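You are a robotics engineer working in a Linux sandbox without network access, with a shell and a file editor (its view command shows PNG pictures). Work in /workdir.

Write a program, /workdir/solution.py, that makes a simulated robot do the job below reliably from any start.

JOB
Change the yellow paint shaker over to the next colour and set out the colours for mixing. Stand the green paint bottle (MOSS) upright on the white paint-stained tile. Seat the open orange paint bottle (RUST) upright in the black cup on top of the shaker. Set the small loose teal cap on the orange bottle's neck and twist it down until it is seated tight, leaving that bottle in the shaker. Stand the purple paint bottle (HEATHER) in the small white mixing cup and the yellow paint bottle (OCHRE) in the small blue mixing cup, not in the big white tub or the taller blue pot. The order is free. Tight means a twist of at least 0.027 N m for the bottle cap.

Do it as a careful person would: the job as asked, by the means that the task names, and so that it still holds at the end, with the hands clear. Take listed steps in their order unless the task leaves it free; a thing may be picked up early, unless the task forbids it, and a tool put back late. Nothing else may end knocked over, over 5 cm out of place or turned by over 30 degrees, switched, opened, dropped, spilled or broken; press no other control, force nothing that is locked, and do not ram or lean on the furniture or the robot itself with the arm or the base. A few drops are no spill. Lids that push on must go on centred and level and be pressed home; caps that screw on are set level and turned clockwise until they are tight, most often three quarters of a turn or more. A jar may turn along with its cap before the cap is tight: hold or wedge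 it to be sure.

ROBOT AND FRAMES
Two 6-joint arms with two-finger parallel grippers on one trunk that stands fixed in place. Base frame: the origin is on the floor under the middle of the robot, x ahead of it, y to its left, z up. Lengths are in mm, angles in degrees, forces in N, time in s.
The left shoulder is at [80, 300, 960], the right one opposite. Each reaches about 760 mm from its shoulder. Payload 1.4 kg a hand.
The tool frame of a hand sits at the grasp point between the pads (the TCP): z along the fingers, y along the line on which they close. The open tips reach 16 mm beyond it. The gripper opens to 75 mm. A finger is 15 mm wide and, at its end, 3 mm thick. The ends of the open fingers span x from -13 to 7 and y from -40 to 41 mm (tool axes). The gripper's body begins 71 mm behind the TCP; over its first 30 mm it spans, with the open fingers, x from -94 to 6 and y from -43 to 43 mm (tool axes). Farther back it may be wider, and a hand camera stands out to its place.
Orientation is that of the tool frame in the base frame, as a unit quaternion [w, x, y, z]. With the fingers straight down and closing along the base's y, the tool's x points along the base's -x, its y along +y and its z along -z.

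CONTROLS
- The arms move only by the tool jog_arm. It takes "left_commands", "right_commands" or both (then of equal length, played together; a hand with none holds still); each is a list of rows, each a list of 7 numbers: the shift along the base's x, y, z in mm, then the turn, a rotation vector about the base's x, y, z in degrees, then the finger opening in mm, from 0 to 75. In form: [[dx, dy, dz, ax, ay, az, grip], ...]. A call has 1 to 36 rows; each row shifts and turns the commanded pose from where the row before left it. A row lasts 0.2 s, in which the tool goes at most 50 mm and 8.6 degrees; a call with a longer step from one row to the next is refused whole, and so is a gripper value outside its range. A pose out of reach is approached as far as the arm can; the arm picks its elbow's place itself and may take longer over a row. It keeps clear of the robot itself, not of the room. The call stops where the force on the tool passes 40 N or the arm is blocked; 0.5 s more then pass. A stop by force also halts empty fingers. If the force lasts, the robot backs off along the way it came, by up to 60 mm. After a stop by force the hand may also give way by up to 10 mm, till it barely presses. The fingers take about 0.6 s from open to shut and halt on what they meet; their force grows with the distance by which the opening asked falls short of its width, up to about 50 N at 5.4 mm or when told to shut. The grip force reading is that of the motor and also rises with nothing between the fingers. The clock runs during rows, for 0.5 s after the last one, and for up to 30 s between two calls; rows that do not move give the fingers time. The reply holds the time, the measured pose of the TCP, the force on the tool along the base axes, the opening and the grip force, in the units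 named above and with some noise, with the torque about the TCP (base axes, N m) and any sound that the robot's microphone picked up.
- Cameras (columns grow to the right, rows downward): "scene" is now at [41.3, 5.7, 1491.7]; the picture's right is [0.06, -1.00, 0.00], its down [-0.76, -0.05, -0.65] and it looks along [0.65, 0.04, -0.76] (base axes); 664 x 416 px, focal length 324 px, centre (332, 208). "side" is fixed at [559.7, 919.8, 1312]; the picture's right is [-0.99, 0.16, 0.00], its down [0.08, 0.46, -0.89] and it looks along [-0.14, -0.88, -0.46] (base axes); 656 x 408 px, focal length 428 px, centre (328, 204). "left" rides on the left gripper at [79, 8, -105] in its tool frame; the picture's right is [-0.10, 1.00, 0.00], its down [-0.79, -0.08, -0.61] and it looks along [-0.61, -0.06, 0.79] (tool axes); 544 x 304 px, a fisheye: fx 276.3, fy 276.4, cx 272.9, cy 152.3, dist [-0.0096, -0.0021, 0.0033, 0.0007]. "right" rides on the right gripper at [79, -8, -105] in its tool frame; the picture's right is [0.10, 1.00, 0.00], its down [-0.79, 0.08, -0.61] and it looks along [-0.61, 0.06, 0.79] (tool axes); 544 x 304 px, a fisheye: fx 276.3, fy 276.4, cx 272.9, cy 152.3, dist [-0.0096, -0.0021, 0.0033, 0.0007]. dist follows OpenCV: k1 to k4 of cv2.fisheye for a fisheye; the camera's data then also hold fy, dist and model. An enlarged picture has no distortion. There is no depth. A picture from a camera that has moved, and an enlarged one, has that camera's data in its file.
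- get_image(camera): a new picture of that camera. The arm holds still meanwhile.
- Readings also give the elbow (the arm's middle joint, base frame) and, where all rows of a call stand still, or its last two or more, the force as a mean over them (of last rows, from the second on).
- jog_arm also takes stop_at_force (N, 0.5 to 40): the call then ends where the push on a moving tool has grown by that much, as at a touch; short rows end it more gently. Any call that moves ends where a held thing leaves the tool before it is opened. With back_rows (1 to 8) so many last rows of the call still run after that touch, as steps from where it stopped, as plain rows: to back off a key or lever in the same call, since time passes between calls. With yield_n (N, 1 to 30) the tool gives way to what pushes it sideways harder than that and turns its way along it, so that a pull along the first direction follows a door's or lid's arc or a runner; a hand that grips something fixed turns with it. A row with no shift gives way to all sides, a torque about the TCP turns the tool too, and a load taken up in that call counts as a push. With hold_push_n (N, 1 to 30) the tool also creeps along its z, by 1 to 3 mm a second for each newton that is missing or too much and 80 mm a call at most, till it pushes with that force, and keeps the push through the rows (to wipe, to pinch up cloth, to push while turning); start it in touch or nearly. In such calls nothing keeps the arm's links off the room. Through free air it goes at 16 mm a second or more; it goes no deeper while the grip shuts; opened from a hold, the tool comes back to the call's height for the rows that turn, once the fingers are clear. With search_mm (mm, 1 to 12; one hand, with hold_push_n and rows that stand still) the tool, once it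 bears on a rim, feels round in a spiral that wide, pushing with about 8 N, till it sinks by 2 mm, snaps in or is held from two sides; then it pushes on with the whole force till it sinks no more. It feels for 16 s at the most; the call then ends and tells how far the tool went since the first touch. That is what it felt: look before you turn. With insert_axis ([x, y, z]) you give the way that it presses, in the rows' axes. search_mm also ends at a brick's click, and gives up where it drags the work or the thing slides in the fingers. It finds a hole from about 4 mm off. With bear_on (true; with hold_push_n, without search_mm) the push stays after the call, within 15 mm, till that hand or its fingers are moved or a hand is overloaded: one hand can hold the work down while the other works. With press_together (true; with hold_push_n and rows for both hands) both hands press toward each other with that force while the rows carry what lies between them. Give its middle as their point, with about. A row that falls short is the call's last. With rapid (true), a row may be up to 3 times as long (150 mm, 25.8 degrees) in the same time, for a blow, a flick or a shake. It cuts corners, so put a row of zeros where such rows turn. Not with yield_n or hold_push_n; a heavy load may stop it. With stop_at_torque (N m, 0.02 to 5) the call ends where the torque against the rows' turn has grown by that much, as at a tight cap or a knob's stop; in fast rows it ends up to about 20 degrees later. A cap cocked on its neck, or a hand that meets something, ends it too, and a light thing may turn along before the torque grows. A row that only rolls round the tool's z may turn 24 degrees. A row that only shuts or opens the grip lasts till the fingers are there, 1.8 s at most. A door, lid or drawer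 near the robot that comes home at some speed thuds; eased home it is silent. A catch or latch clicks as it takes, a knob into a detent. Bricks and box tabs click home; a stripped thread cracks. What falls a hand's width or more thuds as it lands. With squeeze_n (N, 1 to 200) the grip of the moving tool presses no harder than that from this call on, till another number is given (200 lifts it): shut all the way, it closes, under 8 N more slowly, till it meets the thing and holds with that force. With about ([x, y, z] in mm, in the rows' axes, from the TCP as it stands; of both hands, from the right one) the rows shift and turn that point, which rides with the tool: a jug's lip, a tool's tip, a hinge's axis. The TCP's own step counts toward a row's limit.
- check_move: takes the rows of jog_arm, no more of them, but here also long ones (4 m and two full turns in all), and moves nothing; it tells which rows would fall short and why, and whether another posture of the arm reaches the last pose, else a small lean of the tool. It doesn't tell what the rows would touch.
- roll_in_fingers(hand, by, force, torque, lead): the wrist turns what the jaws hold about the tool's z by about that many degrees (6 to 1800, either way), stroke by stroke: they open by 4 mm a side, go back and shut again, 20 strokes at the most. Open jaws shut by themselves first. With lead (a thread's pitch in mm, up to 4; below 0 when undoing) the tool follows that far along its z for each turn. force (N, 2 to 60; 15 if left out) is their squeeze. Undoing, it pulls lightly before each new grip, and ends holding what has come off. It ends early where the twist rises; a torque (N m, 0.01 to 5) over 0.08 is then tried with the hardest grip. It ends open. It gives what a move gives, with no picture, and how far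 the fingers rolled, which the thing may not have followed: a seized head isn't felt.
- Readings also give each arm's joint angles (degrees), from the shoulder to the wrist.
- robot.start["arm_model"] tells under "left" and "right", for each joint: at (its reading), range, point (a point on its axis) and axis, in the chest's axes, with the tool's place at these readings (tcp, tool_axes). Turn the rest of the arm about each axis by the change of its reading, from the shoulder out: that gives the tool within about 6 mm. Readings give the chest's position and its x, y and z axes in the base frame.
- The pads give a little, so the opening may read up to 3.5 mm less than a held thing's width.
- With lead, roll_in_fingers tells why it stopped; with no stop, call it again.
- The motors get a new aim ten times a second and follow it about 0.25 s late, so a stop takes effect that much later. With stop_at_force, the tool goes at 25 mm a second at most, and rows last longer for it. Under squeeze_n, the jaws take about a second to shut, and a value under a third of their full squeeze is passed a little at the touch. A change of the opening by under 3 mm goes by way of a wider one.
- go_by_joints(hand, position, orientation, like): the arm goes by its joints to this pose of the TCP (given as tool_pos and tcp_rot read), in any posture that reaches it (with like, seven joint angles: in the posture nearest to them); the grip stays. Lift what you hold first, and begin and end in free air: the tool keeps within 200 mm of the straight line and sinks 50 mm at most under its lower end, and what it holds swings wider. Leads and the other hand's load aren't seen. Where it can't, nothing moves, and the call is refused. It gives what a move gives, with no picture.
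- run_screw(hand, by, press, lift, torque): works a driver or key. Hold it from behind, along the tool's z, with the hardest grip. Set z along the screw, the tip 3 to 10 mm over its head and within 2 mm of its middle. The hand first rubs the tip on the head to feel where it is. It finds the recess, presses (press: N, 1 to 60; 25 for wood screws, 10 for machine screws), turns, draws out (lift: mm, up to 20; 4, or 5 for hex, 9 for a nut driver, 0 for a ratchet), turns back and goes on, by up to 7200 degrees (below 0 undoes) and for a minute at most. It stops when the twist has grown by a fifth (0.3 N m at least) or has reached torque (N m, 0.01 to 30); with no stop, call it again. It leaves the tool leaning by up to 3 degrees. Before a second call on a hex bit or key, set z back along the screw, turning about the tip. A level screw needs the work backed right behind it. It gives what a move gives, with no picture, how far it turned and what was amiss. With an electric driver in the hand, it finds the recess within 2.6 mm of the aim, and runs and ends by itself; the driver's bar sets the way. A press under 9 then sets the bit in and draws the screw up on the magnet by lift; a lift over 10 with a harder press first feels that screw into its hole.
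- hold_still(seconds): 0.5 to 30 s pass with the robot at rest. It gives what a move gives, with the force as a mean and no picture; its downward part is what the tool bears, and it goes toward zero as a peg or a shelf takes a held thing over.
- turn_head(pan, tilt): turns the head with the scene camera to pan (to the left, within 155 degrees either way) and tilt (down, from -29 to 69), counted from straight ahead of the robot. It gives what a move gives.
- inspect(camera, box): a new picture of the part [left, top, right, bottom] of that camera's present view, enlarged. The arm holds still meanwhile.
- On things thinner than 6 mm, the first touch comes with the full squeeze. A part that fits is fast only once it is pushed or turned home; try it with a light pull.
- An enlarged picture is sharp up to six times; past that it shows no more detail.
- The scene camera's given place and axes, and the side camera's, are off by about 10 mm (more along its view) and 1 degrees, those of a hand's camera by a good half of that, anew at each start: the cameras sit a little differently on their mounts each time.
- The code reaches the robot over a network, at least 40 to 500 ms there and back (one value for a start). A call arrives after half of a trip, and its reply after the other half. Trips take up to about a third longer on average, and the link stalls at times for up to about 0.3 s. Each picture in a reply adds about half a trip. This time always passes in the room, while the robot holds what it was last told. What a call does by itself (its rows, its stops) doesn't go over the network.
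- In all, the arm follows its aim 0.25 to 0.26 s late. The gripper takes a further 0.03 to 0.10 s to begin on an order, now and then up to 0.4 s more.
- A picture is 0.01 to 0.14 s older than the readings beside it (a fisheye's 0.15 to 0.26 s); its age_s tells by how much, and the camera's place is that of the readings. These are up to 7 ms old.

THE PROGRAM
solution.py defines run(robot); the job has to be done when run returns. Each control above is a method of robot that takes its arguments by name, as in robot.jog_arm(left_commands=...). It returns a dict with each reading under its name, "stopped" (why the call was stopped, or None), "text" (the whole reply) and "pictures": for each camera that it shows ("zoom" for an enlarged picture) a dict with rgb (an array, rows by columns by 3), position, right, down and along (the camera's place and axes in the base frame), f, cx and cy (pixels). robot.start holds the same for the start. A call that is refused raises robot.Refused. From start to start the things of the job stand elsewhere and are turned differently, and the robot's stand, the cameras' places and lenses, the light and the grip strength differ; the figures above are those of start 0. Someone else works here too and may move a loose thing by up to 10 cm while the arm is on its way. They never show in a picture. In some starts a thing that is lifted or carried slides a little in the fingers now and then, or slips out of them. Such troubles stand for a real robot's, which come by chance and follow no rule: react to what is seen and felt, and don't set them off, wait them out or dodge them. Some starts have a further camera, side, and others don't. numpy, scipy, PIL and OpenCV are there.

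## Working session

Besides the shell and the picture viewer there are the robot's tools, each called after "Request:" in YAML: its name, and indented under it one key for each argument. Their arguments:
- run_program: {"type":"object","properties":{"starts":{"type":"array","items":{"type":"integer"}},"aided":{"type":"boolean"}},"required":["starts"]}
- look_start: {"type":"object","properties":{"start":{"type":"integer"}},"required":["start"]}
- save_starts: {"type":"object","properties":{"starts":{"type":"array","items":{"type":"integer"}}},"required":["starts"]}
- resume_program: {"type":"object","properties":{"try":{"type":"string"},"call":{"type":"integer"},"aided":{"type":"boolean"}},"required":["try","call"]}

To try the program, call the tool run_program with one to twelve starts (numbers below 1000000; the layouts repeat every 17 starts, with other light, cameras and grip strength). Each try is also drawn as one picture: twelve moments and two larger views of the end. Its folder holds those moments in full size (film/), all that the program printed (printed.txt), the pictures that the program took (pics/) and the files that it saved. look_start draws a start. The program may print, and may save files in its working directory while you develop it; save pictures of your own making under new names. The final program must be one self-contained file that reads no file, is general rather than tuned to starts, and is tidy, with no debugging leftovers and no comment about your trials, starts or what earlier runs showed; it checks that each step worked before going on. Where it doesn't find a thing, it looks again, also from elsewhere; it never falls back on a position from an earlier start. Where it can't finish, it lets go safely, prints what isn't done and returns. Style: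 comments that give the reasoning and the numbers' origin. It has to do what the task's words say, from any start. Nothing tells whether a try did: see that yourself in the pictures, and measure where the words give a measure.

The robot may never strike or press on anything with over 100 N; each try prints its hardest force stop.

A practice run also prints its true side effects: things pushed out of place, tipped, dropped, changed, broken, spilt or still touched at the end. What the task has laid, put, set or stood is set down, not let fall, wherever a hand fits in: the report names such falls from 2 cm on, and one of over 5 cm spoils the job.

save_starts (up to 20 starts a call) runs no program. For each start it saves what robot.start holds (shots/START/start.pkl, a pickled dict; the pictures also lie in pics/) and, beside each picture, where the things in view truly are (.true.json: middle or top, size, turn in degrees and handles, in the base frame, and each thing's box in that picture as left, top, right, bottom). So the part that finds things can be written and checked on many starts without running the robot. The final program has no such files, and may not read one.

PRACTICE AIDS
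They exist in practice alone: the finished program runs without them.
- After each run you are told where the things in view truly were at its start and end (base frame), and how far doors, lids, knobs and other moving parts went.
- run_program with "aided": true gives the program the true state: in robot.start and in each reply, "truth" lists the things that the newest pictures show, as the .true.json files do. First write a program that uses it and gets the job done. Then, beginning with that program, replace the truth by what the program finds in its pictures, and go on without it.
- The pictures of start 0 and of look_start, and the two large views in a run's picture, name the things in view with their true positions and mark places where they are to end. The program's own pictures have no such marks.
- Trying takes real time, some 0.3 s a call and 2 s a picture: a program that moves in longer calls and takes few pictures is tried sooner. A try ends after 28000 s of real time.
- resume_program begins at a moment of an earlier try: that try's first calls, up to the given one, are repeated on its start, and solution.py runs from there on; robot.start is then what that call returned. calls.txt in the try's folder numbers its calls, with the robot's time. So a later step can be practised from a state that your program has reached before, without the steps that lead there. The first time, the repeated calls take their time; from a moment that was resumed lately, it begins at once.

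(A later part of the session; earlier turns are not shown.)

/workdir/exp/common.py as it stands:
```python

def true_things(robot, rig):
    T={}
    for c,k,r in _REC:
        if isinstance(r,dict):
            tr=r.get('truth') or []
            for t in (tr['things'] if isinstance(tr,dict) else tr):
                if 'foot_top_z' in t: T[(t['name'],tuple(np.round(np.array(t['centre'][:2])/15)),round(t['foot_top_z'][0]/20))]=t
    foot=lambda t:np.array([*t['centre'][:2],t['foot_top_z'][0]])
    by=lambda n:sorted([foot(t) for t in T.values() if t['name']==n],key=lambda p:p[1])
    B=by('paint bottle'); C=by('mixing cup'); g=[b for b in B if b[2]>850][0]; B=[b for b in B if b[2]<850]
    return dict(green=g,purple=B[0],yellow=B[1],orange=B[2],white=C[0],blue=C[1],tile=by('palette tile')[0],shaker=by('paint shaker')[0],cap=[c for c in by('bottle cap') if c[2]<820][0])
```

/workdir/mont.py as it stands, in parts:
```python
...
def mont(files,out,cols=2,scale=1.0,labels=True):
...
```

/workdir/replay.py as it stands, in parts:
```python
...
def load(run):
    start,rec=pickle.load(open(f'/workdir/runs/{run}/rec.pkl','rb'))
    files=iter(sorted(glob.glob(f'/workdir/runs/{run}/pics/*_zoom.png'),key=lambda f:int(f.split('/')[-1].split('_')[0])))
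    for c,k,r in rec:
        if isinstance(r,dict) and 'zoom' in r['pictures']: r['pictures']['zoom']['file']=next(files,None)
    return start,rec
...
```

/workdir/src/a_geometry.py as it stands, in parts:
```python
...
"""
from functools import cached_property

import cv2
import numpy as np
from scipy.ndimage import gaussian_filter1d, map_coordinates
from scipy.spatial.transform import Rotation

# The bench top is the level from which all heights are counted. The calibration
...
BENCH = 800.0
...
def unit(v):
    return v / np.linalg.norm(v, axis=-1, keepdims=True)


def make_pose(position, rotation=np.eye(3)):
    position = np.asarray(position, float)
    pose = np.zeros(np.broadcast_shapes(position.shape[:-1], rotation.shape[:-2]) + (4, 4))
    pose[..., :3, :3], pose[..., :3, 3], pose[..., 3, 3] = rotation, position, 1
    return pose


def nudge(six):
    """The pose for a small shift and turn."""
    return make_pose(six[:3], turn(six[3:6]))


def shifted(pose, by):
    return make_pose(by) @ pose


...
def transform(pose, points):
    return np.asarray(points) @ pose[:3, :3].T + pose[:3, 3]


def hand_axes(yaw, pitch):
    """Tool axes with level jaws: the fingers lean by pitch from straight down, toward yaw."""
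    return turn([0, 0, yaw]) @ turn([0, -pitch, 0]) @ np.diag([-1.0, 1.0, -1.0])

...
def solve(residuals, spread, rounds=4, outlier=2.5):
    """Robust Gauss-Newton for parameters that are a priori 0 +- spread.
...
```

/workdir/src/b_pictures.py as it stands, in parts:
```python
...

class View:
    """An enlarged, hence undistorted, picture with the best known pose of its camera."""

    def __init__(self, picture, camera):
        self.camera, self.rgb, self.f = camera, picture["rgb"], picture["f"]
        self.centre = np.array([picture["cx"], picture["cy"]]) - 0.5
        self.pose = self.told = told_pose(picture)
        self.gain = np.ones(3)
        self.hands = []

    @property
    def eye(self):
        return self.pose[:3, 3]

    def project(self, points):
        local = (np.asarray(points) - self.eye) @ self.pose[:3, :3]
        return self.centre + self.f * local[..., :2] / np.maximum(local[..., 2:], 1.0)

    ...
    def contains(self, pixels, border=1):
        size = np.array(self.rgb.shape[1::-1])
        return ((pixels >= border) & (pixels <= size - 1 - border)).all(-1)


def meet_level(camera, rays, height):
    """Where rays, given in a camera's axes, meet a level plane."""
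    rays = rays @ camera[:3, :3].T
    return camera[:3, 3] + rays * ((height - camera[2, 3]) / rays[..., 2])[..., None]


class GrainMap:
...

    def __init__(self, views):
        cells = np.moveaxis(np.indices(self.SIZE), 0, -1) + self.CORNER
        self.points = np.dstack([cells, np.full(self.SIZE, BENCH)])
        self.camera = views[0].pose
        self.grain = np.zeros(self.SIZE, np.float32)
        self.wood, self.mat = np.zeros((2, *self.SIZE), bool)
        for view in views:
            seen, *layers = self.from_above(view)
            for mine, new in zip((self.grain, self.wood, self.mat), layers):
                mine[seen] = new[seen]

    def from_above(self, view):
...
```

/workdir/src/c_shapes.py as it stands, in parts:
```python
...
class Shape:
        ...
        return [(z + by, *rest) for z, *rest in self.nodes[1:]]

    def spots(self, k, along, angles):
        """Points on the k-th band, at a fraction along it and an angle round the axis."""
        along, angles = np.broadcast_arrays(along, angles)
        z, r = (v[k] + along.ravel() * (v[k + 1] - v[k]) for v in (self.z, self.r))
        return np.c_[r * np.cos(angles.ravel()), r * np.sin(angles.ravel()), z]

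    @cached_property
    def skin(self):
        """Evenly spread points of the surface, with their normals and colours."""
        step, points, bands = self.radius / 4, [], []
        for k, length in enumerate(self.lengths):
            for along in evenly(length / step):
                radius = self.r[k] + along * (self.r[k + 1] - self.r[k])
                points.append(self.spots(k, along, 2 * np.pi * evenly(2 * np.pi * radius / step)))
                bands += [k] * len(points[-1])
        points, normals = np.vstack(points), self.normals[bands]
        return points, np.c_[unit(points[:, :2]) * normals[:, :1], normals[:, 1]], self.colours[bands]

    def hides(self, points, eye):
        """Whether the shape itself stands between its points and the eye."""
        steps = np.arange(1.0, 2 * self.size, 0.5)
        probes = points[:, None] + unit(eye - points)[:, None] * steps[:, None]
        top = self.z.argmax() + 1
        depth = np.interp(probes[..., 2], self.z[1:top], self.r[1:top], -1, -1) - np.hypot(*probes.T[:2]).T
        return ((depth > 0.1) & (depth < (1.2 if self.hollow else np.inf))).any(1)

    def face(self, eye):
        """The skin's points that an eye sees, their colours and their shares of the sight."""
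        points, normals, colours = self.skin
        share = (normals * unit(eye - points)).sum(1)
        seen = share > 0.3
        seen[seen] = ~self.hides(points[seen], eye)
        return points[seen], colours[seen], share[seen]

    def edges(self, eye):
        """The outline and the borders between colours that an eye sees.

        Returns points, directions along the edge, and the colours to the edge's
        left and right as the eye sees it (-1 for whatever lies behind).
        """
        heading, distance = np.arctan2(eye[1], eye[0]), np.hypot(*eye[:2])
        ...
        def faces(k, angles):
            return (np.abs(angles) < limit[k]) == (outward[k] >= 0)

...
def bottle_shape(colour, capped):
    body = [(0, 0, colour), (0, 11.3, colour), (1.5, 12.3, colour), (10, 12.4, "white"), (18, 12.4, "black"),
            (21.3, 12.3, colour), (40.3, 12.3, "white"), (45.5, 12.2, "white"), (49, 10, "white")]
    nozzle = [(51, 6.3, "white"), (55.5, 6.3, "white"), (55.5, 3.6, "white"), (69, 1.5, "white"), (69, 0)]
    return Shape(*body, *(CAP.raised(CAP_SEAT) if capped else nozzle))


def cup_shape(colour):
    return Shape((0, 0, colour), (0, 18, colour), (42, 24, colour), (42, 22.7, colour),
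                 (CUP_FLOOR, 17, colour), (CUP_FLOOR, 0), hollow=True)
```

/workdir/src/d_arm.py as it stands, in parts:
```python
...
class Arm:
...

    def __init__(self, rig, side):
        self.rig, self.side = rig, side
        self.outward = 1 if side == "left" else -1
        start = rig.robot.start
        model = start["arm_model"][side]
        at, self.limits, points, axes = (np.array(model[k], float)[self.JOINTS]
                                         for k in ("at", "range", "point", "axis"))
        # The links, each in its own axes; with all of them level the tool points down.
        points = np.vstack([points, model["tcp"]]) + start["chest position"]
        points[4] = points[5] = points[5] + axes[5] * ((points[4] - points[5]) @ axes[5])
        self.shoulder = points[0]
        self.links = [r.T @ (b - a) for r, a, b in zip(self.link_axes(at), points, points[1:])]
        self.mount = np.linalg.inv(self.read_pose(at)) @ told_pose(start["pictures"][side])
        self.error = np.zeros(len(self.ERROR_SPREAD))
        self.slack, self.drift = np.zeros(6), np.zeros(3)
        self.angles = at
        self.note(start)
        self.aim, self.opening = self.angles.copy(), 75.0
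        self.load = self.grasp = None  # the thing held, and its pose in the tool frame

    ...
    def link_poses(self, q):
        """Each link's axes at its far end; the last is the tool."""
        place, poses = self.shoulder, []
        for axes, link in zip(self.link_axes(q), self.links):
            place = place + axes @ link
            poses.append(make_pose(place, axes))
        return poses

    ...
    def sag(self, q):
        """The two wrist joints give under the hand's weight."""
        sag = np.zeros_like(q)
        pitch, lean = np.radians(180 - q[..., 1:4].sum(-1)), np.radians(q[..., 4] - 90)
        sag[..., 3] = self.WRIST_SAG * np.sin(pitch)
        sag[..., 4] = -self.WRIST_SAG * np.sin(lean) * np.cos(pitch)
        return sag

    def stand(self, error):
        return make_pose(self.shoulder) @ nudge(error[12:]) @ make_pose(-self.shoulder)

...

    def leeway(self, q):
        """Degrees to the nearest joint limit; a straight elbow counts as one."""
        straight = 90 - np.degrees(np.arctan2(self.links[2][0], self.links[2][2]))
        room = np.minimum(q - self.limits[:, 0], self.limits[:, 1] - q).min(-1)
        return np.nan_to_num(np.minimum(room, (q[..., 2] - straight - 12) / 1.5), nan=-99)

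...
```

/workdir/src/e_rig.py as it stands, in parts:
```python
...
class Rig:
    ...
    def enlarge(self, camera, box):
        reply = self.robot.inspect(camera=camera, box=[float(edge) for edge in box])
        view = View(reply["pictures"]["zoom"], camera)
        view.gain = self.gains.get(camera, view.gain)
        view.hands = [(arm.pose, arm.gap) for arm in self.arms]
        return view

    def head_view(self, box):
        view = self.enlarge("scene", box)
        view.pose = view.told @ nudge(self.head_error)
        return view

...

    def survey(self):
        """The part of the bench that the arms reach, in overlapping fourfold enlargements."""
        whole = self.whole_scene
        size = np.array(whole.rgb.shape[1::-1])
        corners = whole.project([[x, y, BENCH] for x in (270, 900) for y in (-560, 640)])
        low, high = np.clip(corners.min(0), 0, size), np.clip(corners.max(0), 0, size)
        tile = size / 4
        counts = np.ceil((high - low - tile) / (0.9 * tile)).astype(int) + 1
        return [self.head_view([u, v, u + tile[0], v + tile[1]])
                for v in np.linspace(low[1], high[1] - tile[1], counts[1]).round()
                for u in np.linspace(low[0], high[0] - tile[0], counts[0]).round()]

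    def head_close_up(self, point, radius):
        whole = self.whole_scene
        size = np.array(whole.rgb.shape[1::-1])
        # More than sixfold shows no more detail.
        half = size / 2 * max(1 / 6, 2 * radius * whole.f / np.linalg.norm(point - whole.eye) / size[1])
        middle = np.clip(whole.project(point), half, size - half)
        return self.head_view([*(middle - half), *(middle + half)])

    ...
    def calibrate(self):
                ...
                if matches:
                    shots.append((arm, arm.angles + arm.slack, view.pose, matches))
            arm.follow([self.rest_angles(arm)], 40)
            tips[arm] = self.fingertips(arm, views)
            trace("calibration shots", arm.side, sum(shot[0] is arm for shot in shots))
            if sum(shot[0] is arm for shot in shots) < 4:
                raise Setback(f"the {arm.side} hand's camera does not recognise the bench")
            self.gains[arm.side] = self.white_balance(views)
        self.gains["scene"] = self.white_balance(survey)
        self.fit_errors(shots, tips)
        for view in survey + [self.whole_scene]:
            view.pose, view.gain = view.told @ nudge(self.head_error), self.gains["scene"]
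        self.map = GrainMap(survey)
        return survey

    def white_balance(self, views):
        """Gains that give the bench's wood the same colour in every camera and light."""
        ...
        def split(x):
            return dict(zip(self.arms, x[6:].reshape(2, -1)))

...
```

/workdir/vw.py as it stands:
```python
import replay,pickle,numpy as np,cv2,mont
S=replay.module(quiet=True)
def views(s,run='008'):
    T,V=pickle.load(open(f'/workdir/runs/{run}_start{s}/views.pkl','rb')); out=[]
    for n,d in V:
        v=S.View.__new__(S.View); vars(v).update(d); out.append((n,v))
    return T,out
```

View /workdir/v/a.png

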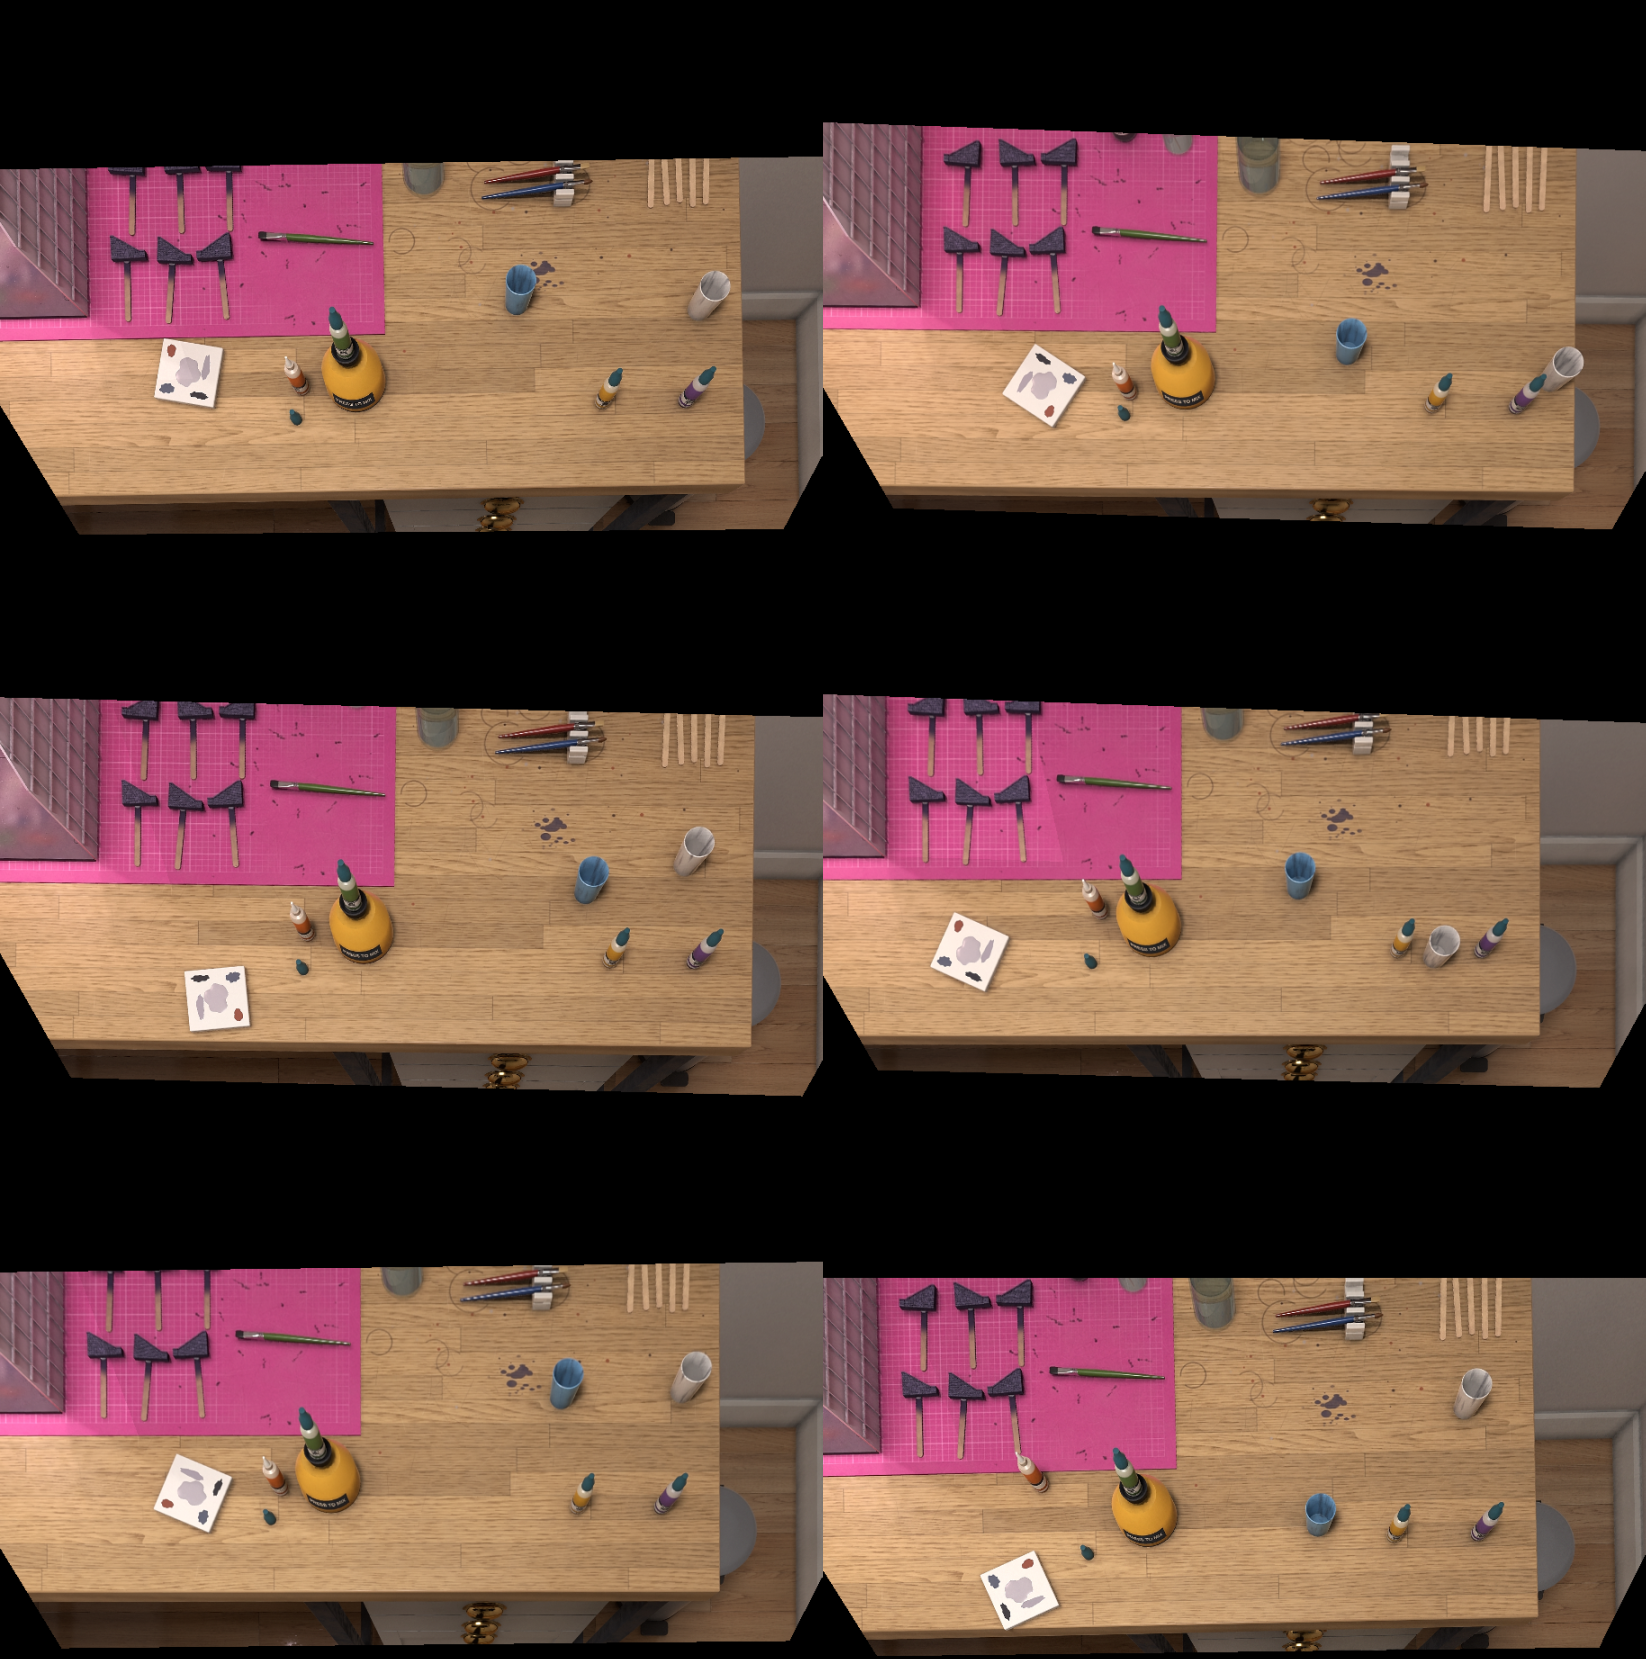

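```bash
cd /workdir && python3 - <<'EOF'
s=open('src/a_geometry.py').read()
s=s.replace("from functools import cached_property\n","from functools import cached_property\nfrom itertools import combinations, product\n")
s=s.replace("from scipy.ndimage import gaussian_filter1d, map_coordinates\n","from scipy.ndimage import gaussian_filter1d\nfrom scipy.spatial import ConvexHull\n")
s=s.replace("""    return np.asarray(points) @ pose[:3, :3].T + pose[:3, 3]
""","""    return np.asarray(points) @ pose[:3, :3].T + pose[:3, 3]


def seen_from(pose, points):
    return (np.asarray(points) - pose[:3, 3]) @ pose[:3, :3]
""")
open('src/a_geometry.py','w').write(s)
s=open('src/b_pictures.py').read()
s=s.replace('''class View:
''','''# Each colour's log(red / green) and log(green / blue) once the wood is balanced, and
# how far shade and gloss spread it: medians over the things in head and hand pictures.
COLOURS = {"teal": (-0.53, -0.07, 0.08), "blue": (-0.38, -0.24, 0.08), "green": (-0.18, 0.6, 0.1),
           "orange": (0.71, 0.78, 0.12), "purple": (0.51, -0.6, 0.1), "yellow": (0.33, 1.07, 0.15),
           "white": (0.1, 0.08, 0.07), "wood": (0.23, 0.31, 0.07), "mat": (0.95, -0.55, 0.1)}
COLOUR_NAMES = [*COLOURS, "black"]


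class View:
''')
s=s.replace("        self.hands = []\n","        self.screens = []  # the robot's own parts as they stood, each a (Solid, pose)\n")
s=s.replace('''    def project(self, points):
        local = (np.asarray(points) - self.eye) @ self.pose[:3, :3]
''','''    @cached_property
    def tones(self):
        """Log colours, in which a shadow shifts all three alike; the offset tames dark noise."""
        return np.log(cv2.GaussianBlur((self.rgb * self.gain).astype(np.float32), (0, 0), 0.7) + 12)

    @cached_property
    def colours(self):
        red, green, blue = cv2.split(self.tones)
        nearest = np.argmin([np.hypot(red - green - a, green - blue - b) / spread
                             for a, b, spread in COLOURS.values()], axis=0)
        dull = np.isin(nearest, [COLOUR_NAMES.index("white"), COLOUR_NAMES.index("wood")])
        return np.where(dull & (green < np.log(72)), COLOUR_NAMES.index("black"), nearest)

    def colours_at(self, pixels):
        u, v = np.moveaxis(np.clip(pixels + 0.5, 0, np.array(self.rgb.shape[1::-1]) - 1).astype(int), -1, 0)
        return self.colours[v, u]

    def shows(self, points, screens=()):
        """Which points lie in the picture with no part of the robot, nor a further screen, before them."""
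        seen = self.contains(self.project(points), 3)
        for solid, pose in [*self.screens, *screens]:
            seen &= ~solid.hides(seen_from(pose, points), seen_from(pose, self.eye))
        return seen

    def project(self, points):
        local = seen_from(self.pose, points)
''')
s=s.replace('''    def __init__(self, views):
        cells''','''    def __init__(self, view):
        cells''').replace('''        self.camera = views[0].pose
        self.grain = np.zeros(self.SIZE, np.float32)
        self.wood, self.mat = np.zeros((2, *self.SIZE), bool)
        for view in views:
            seen, *layers = self.from_above(view)
            for mine, new in zip((self.grain, self.wood, self.mat), layers):
                mine[seen] = new[seen]
''','''        self.camera = view.pose
        seen, *layers = self.from_above(view)
        self.grain, self.wood, self.mat = (layer * seen for layer in layers)
''')
open('src/b_pictures.py','w').write(s)

s=open('src/c_shapes.py').read()
s+='''

class Solid:
    """A convex part of the robot."""

    def __init__(self, corners):
        corners = np.array(corners, float)
        self.planes = np.unique(ConvexHull(corners).equations.round(5), axis=0)
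        on = np.abs(self.heights(corners)) < 0.01
        self.rim = np.vstack([np.linspace(corners[a], corners[b], 2 + int(np.linalg.norm(corners[a] - corners[b]) / 8))
                              for a, b in combinations(range(len(corners)), 2) if (on[a] & on[b]).sum() >= 2])

    @classmethod
    def box(cls, *spans):
        return cls(list(product(*spans)))

    def heights(self, points):
        return points @ self.planes[:, :3].T + self.planes[:, 3]

    def distances(self, points):
        """Never more than the true distances; below zero inside."""
        return self.heights(points).max(-1)

    def hides(self, points, eye):
        """Whether the line from each point to the eye is, somewhere, behind all the faces."""
        near, far = self.heights(points), self.heights(eye)
        crossing = near / (near - far + 1e-9)
        enters = np.where(near >= far, crossing, 0).max(-1, initial=0.01)
        return (enters < np.where(near < far, crossing, 1).min(-1, initial=0.9)) & (far.max() > 20)


# ---------------------------------------------------------------- finding shapes in pictures

def edge_probes(shape, pose, view, screens=()):
    """The edges that the view should show: points, pixels, pixels a mm to their right, colours."""
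    points, directions, sides = shape.edges(seen_from(pose, view.eye))
    seen = view.shows(transform(pose, points), screens)
    placed = transform(pose, points[seen])
    pixels = view.project(placed)
    along = unit(view.project(transform(pose, (points + 0.1 * directions)[seen])) - pixels)
    scale = view.f / seen_from(view.pose, placed)[:, 2:]
    return points[seen], pixels, along[:, ::-1] * [-1, 1] * scale, sides[seen]


def likeness(shape, pose, view, shifts=np.zeros((1, 3)), screens=()):
    """For each shift of the pose, up to 1: the shape's colours are there, and end where it ends."""
    points, colours, share = shape.face(seen_from(pose, view.eye))
    points = transform(pose, points)
    share = share * view.shows(points, screens) / share.sum()
    rim, _, right, sides = edge_probes(shape, pose, view, screens)
    outline = (sides < 0).any(1)
    if share.sum() < 0.15 or outline.sum() < 8:
        return np.zeros(len(shifts))
    inside = (view.colours_at(view.project(points + shifts[:, None])) == colours) @ share / share.sum()
    beyond = view.project(transform(pose, rim) + shifts[:, None]) + right * np.where(sides[:, 1:] < 0, 3, -3)
    return inside - 0.7 * (view.colours_at(beyond) == sides.max(1))[:, outline].mean(1)


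def find_edges(shape, pose, view, reach, screens=()):
    """Seek each edge up to `reach` mm to its sides. Returns points, pixels found and pixels a mm across."""
    points, pixels, right, sides = edge_probes(shape, pose, view, screens)
    if len(points) == 0:
        return points, pixels, right
    step = 0.5 / np.linalg.norm(right, axis=1).mean()  # half a pixel
    aside = max(4, round(0.7 / step))
    across = np.arange(-round(reach / step) - aside, round(reach / step) + aside + 1) * step
    lines = (pixels[:, None] + right[:, None] * across[:, None]).astype(np.float32)
    slope = gaussian_filter1d(np.exp(cv2.remap(view.tones, lines, None, cv2.INTER_LINEAR)), 1.5, axis=1, order=1)
    colours = view.colours_at(lines)
    left, beyond = colours[:, :-2 * aside], colours[:, 2 * aside:]
    fitting = (left != beyond) & ((left == sides[:, :1]) | (sides[:, :1] < 0)) & ((beyond == sides[:, 1:]) | (sides[:, 1:] < 0))
    strength = np.linalg.norm(slope, axis=2)
    peak = (strength >= np.roll(strength, 1, 1)) & (strength >= np.roll(strength, -1, 1))
    strength = (strength * peak)[:, aside:-aside] * fitting
    found = strength.max(1) > 1
    pixels = pixels + right * across[aside + strength.argmax(1), None]
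    return points[found], pixels[found], right[found]


def fit_shape(shape, pose, views, spread, frame=None, reaches=(5, 3, 1.5, 1), screens=()):
    """Move a pose until the shape's edges lie on those in the views.

    `spread` tells how far it may be off, as shifts and turns in the axes of `frame`.
    """
    frame = make_pose(pose[:3, 3]) if frame is None else frame
    free = np.flatnonzero(spread)
    local = np.linalg.inv(frame) @ pose

    def moved(x):
        return frame @ nudge(x @ np.eye(6)[free]) @ local

    def residuals(x):
        misses = [((view.project(transform(moved(x), points)) - pixels) * right).sum(1) / (right ** 2).sum(1)
                  for view, (points, pixels, right) in zip(views, edges)]
        return np.concatenate(misses) / 0.2  # mm by which an edge and the profiles are uncertain

    for reach in reaches:
        edges = [find_edges(shape, pose, view, reach, screens) for view in views]
        if sum(len(points) for points, _, _ in edges) < 10:
            break
        pose = moved(solve(residuals, np.array(spread, float)[free], 6, 1.5 * reach)[0])
    return pose


def search(shape, colour, view, places, rotation=np.eye(3)):
    """The best likeness of a shape of mainly this colour among many places, and its pose."""
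    spine = np.linspace(0, shape.height, 6)[:, None] * rotation[:, 2]
    pixels = view.project(places[:, None] + spine)
    places = places[(view.contains(pixels) & (view.colours_at(pixels) == COLOUR_NAMES.index(colour))).any(1)]
    # Within a hand's width a shape looks much the same, so its outline is worked out once.
    _, plots = np.unique(places // max(60, 3 * shape.radius), axis=0, return_inverse=True)
    best = 0.0, None
    for plot in np.unique(plots):
        near = places[plots.ravel() == plot]
        scores = likeness(shape, make_pose(near.mean(0), rotation), view, near - near.mean(0))
        if scores.max() > best[0]:
            best = scores.max(), make_pose(near[scores.argmax()], rotation)
    return best
'''
open('src/c_shapes.py','w').write(s)

s=open('src/e_rig.py').read()
s=s.replace("        view.hands = [(arm.pose, arm.gap) for arm in self.arms]\n","        view.screens = [part for arm in self.arms for part in arm.parts()]\n")
a=s.index("    def survey(self):"); b=s.index("    def head_close_up")
s=s[:a]+'''    def survey(self):
        """The part of the bench that the arms reach, stitched from fourfold enlargements."""
        whole = self.whole_scene
        size = np.array(whole.rgb.shape[1::-1])
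        corners = whole.project([[x, y, BENCH] for x in (270, 950) for y in (-560, 640)])
        low, high = np.clip(corners.min(0), 0, size).round(), np.clip(corners.max(0), 0, size).round()
        tile = size // 4
        counts = np.ceil((high - low) / (tile - 2)).astype(int)
        return stitch([self.head_view([u, v, u + tile[0], v + tile[1]])
                       for v in np.linspace(low[1], high[1] - tile[1], counts[1]).round()
                       for u in np.linspace(low[0], high[0] - tile[0], counts[0]).round()])

'''+s[b:]
s=s.replace("self.white_balance(survey)","self.white_balance([survey])").replace("for view in survey + [self.whole_scene]:","for view in (survey, self.whole_scene):")
open('src/e_rig.py','w').write(s)
s=open('src/b_pictures.py').read()
s=s.replace('''def meet_level(''','''def stitch(views):
    """Join equal enlargements from one camera pose; the first is top left, the last bottom right."""
    first = views[0]
    size = (first.centre - views[-1].centre + first.rgb.shape[1::-1]).astype(int)
    rgb = np.zeros((size[1], size[0], 3), np.uint8)
    for view in views:
        cv2.warpAffine(view.rgb, np.c_[np.eye(2), first.centre - view.centre], size, rgb,
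                       cv2.INTER_LINEAR, cv2.BORDER_TRANSPARENT)
    first.rgb = rgb
    return first


def meet_level(''')
open('src/b_pictures.py','w').write(s)

s=open('src/d_arm.py').read()
s=s.replace('''    def __init__(self, rig, side):''','''    # The hand's parts in tool axes, carved from its outlines in head pictures. A finger
    # is a wedge, given from its inner face outward.
    FINGER = np.array([(x, y, 16) for x in (6.5, -6.5) for y in (0, 3)] + [(6.5, 27, -48), (-94, 0, -52), (-94, 27, -52)]
                      + [(x, y, -68) for x in (6.5, -94) for y in (0, 27)])
    FINGERS = {1: Solid(FINGER), -1: Solid(FINGER * [1, -1, 1])}
    HAND = [Solid.box((-94, 6), (-43, 43), (-108, -62)), Solid.box((-76, -12), (-32, 32), (-200, -108)),
            Solid.box((-14, 70), (-14, 14), (-130, -114)), Solid.box((68, 103), (-24, 24), (-138, -104))]
    WRIST, FOREARM = Solid.box((-40, 40), (-40, 40), (-35, 110)), Solid.box((-260, 35), (-40, 40), (-70, 35))

    def __init__(self, rig, side):''')
s=s.replace('''    def leeway(self, q):''','''    def parts(self, q=None, gap=None):
        """The fingers, hand, wrist and forearm, each with its true pose, as they stand or would."""
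        q, gap = self.angles + self.slack if q is None else q, self.gap if gap is None else gap
        *_, forearm, wrist, _, tool = shifted(self.stand(self.error), self.drift) @ self.link_poses(q + self.error[:6] + self.sag(q))
        return ([(finger, tool @ make_pose([0, side * gap / 2, 0])) for side, finger in self.FINGERS.items()]
                + [(solid, tool) for solid in self.HAND] + [(self.WRIST, wrist), (self.FOREARM, forearm)])

    def leeway(self, q):''')
open('src/d_arm.py','w').write(s)
EOF
./build.sh "exp/common.py exp/e3.py"
cat >> vw.py <<'EOF'
def draw(v,items,crop=None,out=240):
    im=(255*((v.rgb*v.gain).clip(0,255)/255)**0.8).astype(np.uint8)[...,::-1].copy(); k=1; o=np.zeros(2)
    if crop:
        sh,P=items[0]; m=S.transform(P,[0,0,sh.height/2]); c=v.project(m); h=crop*sh.size*v.f/S.seen_from(v.pose,m)[2]; k=out/2/h; o=c-h
        im=cv2.warpAffine(im,np.c_[k*np.eye(2),-k*o],(out,out),flags=cv2.INTER_CUBIC)
    for sh,P in items:
        for u in S.edge_probes(sh,P,v)[1]: cv2.circle(im,tuple(((u-o)*k*16).astype(int)),8,(0,255,0),-1,cv2.LINE_AA,4)
        for u in S.find_edges(sh,P,v,1)[1]: cv2.circle(im,tuple(((u-o)*k*16).astype(int)),8,(0,0,255),-1,cv2.LINE_AA,4)
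    return im
SH=lambda:dict(green=(S.bottle_shape('green',1),'green'),purple=(S.bottle_shape('purple',1),'purple'),yellow=(S.bottle_shape('yellow',1),'yellow'),orange=(S.bottle_shape('orange',0),'orange'),white=(S.cup_shape('white'),'white'),blue=(S.cup_shape('blue'),'blue'),shaker=(S.SHAKER,'yellow'),cap=(S.CAP,'teal'))
EOF
cat > t_find.py <<'EOF'
from vw import *
import time
ims=[];sh=SH();R={}
for s in (0,2,6,9,12,15):
    T,V=views(s)
    for n,v in V: v.screens=[]
    sv=S.stitch([v for n,v in V if n=='survey']); o=[]; R[s]={}
    for n,(shape,col) in sh.items():
        t=time.time(); st=max(3,shape.radius/5)
        G=np.array(np.meshgrid(np.arange(300,820,st),np.arange(-540,600,st),[T[n][2]])).reshape(3,-1).T
        sc,P=S.search(shape,col,sv,G); P=S.fit_shape(shape,P,[sv],[5,5,0,0,0,0]); R[s][n]=P
        o.append(f'{n} {sc:.2f} {S.likeness(shape,P,sv)[0]:.2f} {(P[:2,3]-T[n][:2]).round(0)} {time.time()-t:.1f}s'); ims.append(draw(sv,[(shape,P)],1.3,220))
    print(s,o)
pickle.dump(R,open('found008.pkl','wb'))
mont.mont(ims,'v/a.png',8,1)
EOF
python3 t_find.py
```

```text
0 ['green 0.73 0.71 [-8.  7.] 0.4s', 'purple 0.74 0.78 [2. 9.] 0.4s', 'yellow 0.68 0.68 [-0.  8.] 0.1s', 'orange 0.71 0.71 [-9.  7.] 0.1s', 'white 0.75 0.84 [ 1. 13.] 0.2s', 'blue 0.61 0.61 [-4. 11.] 0.1s', 'shaker 0.63 0.68 [-6.  7.] 0.0s', 'cap 0.76 0.82 [  60. -675.] 0.1s']
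2 ['green 0.66 0.69 [-3. -3.] 0.3s', 'purple 0.67 0.78 [-8. -4.] 0.4s', 'yellow 0.66 0.67 [-7. -3.] 0.1s', 'orange 0.72 0.71 [-2. -3.] 0.1s', 'white 0.76 0.79 [-8. -4.] 0.2s', 'blue 0.63 0.61 [-6. -4.] 0.1s', 'shaker 0.64 0.70 [ 3. -2.] 0.0s', 'cap 0.76 0.62 [153. -69.] 0.1s']
6 ['green 0.69 0.69 [-6. -5.] 0.3s', 'purple 0.74 0.74 [-11.  -5.] 0.4s', 'yellow 0.64 0.63 [-10.  -5.] 0.1s', 'orange 0.67 0.73 [-4. -5.] 0.2s', 'white 0.83 0.83 [-11.  -6.] 0.2s', 'blue 0.61 0.64 [-10.  -6.] 0.1s', 'shaker 0.67 0.70 [-4. -5.] 0.0s', 'cap 0.72 0.60 [152. -71.] 0.0s']
9 ['green 0.68 0.70 [6. 3.] 0.2s', 'purple 0.68 0.73 [7. 4.] 0.3s', 'yellow 0.61 0.65 [7. 4.] 0.1s', 'orange 0.69 0.73 [6. 3.] 0.1s', 'white 0.80 0.84 [6. 4.] 0.2s', 'blue 0.59 0.61 [5. 3.] 0.1s', 'shaker 0.65 0.69 [9. 3.] 0.0s', 'cap 0.76 0.68 [160. -55.] 0.1s']
12 ['green 0.68 0.70 [ 1. -1.] 0.3s', 'purple 0.73 0.75 [ 2. -1.] 0.3s', 'yellow 0.64 0.63 [ 1. -1.] 0.1s', 'orange 0.67 0.71 [ 1. -1.] 0.1s', 'white 0.83 0.84 [ 2. -0.] 0.2s', 'blue 0.66 0.62 [ 1. -1.] 0.1s', 'shaker 0.56 0.75 [8. 1.] 0.0s', 'cap 0.78 0.75 [162. -60.] 0.0s']
15 ['green 0.76 0.74 [-6.  9.] 0.2s', 'purple 0.74 0.76 [ 7. 10.] 0.4s', 'yellow 0.67 0.67 [ 4. 10.] 0.1s', 'orange 0.76 0.78 [-9. 10.] 0.1s', 'white 0.80 0.83 [ 6. 15.] 0.2s', 'blue 0.57 0.63 [ 1. 10.] 0.1s', 'shaker 0.67 0.65 [ 1. 12.] 0.0s', 'cap 0.77 0.75 [144. -46.] 0.1s']
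```

View /workdir/v/a.png

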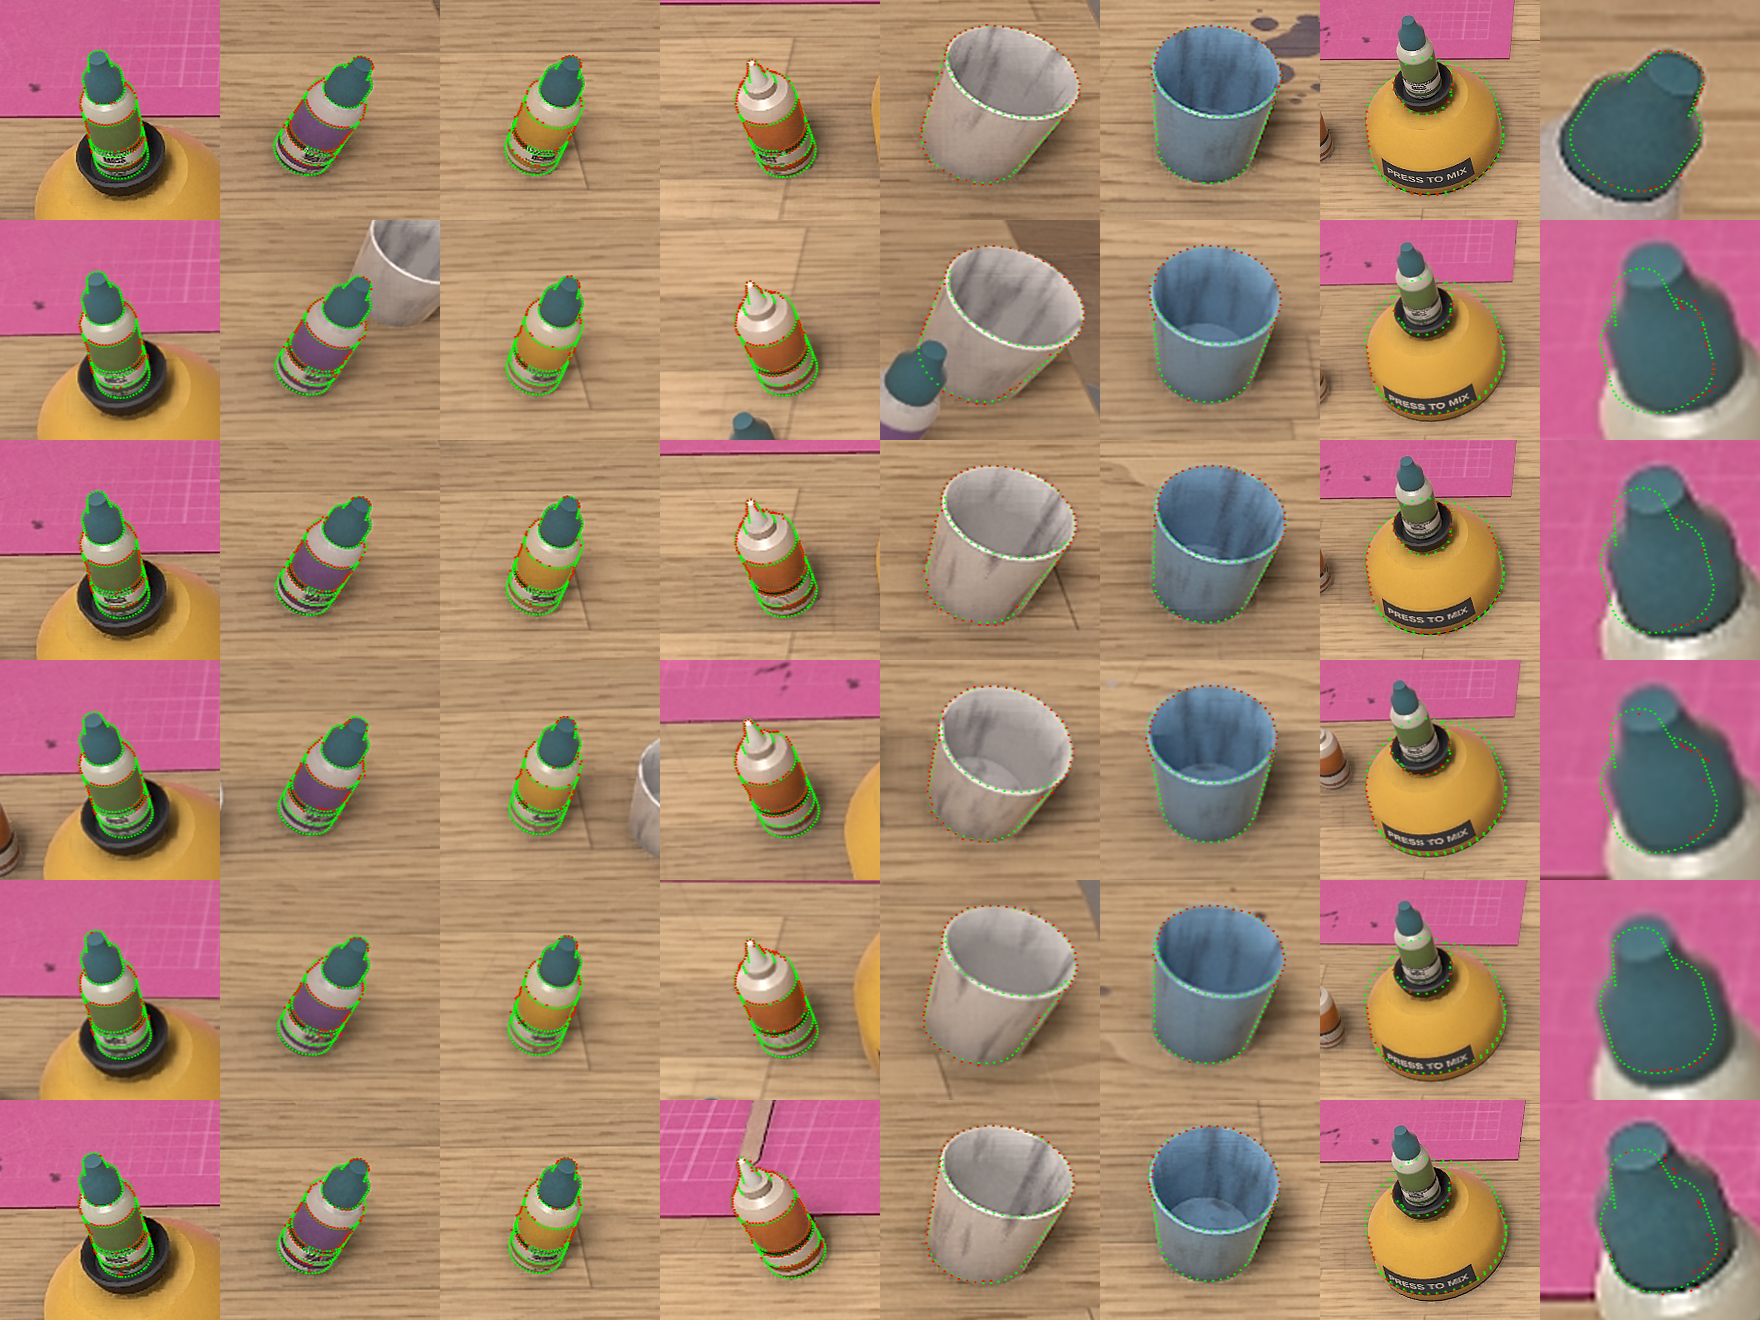

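```bash
cd /workdir && cat > t_col.py <<'EOF'
from vw import *
R=pickle.load(open('found008.pkl','rb')); sh=SH(); C={}
for s in R:
    T,V=views(s)
    for n,v in V:
        v.screens=[]
        if n not in sh or n=='cap': continue
        for m in ([n,'shaker'] if n=='green' else [n]):
            P=R[s][m] if m!='shaker' else S.shifted(R[s]['green'],[0,0,-66])
            p,c,w=sh[m][0].face(S.seen_from(P,v.eye)); p=S.transform(P,p); ok=v.shows(p)&(w>0.45); u=v.project(p[ok]).round().astype(int); t=v.tones[u[:,1],u[:,0]]
            for k in set(c[ok]): C.setdefault((S.COLOUR_NAMES[k],m if m in('white','blue','shaker') else '',v.camera=='scene'),[]).append(t[c[ok]==k])
        G=np.array(np.meshgrid(np.arange(360,570,10.),np.arange(-430,560,10.),[800])).reshape(3,-1).T
        for nm,g in(('wood',G),('mat',G[G[:,1]>170]+[250,0,0])):
            u=v.project(g[v.shows(g)]).round().astype(int); C.setdefault((nm,'',v.camera=='scene'),[]).append(v.tones[u[:,1],u[:,0]])
im=np.full((900,800,3),255,np.uint8)
for k in sorted(C):
    t=np.vstack(C[k]); f=np.c_[t[:,0]-t[:,1],t[:,1]-t[:,2],np.exp(t[:,1])-12]; print(k,len(t),*np.percentile(f,[15,50,85],axis=0).T)
    for (a,b,g),c in list(zip(f,np.exp(t)-12))[::max(1,len(f)//1500)]: cv2.circle(im,(int(300+a*350),int(550-b*350)),1,c[::-1].tolist(),-1)
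for t in np.arange(-1,1.6,.2): cv2.putText(im,f'{t:.1f}',(int(290+t*350),890),0,.4,0); cv2.putText(im,f'{t:.1f}',(0,int(554-t*350)),0,.4,0)
T,V=views(2); v=[v for n,v in V if n=='green'][0]
pal=np.array([(45,110,110),(75,115,220),(60,160,40),(255,100,0),(130,55,170),(255,220,0),(255,255,255),(150,120,90),(220,70,130),(0,0,0)],np.uint8)
b=np.vstack([v.rgb[80:305,230:430],pal[v.colours][80:305,230:430]])[...,::-1]
mont.mont([im,cv2.resize(b,None,fx=2,fy=2,interpolation=0)],'v/a.png',2)
EOF
python3 t_col.py
```

```text
('black', '', False) 267 [0.03 0.07 0.11] [0.   0.06 0.12] [19.24 42.97 91.31]
('black', '', True) 152 [0.07 0.14 0.24] [-0.02  0.1   0.2 ] [25.82 41.47 85.58]
('black', 'shaker', False) 363 [0.03 0.21 0.28] [0.02 0.22 0.41] [15.6  34.75 71.89]
('black', 'shaker', True) 113 [0.02 0.06 0.29] [-0.02  0.11  0.57] [35.9  55.77 80.62]
('blue', 'blue', False) 795 [-0.35 -0.28 -0.17] [-0.25 -0.19 -0.12] [ 50.97  77.62 121.29]
('blue', 'blue', True) 557 [-0.31 -0.25 -0.13] [-0.23 -0.19 -0.09] [ 74.63  98.13 142.68]
('green', '', False) 2222 [-0.14 -0.05  0.24] [0.28 0.46 0.55] [18.92 52.56 75.66]
('green', '', True) 324 [-0.11 -0.06  0.01] [0.14 0.56 0.59] [54.77 72.56 83.35]
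('mat', '', False) 28537 [0.27 0.42 0.86] [-0.43 -0.06  0.81] [ 51.69  82.32 122.94]
('mat', '', True) 2967 [0.79 0.85 0.88] [-0.48 -0.45 -0.41] [73.58 77.37 82.42]
('orange', '', True) 313 [0.37 0.66 0.69] [0.27 0.65 0.72] [47.93 61.08 73.26]
('purple', '', False) 246 [0.36 0.38 0.4 ] [-0.39 -0.33 -0.18] [42.4  50.88 59.99]
('purple', '', True) 346 [0.2  0.39 0.41] [-0.41 -0.35 -0.03] [49.17 54.78 75.96]
('teal', '', False) 1964 [-0.39 -0.29 -0.18] [-0.06 -0.03  0.01] [48.08 59.97 76.4 ]
('teal', '', True) 744 [-0.43 -0.38 -0.28] [-0.08 -0.06 -0.03] [63.29 72.49 80.15]
('white', '', False) 2402 [0.05 0.09 0.15] [0.08 0.14 0.22] [ 76.96 116.47 154.86]
('white', '', True) 1337 [0.08 0.12 0.17] [0.07 0.12 0.19] [108.47 145.93 172.97]
('white', 'white', False) 767 [0.05 0.07 0.09] [0.04 0.05 0.07] [ 91.93 125.07 170.79]
('white', 'white', True) 591 [0.06 0.08 0.14] [0.03 0.04 0.11] [111.38 135.75 183.75]
('wood', '', False) 17909 [0.1  0.22 0.32] [0.06 0.3  0.51] [ 62.75 132.34 177.03]
('wood', '', True) 13561 [0.22 0.23 0.26] [0.29 0.31 0.32] [115.66 134.55 153.41]
('yellow', '', False) 180 [0.34 0.36 0.38] [0.76 0.87 0.93] [ 61.04  82.8  104.9 ]
('yellow', '', True) 275 [0.25 0.36 0.37] [0.31 0.88 0.93] [ 88.75 103.41 116.42]
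('yellow', 'shaker', False) 561 [0.02 0.33 0.39] [-0.02  0.8   0.86] [ 36.44 102.   149.43]
('yellow', 'shaker', True) 229 [0.27 0.33 0.36] [0.32 0.86 0.92] [ 38.28 133.71 150.98]
```

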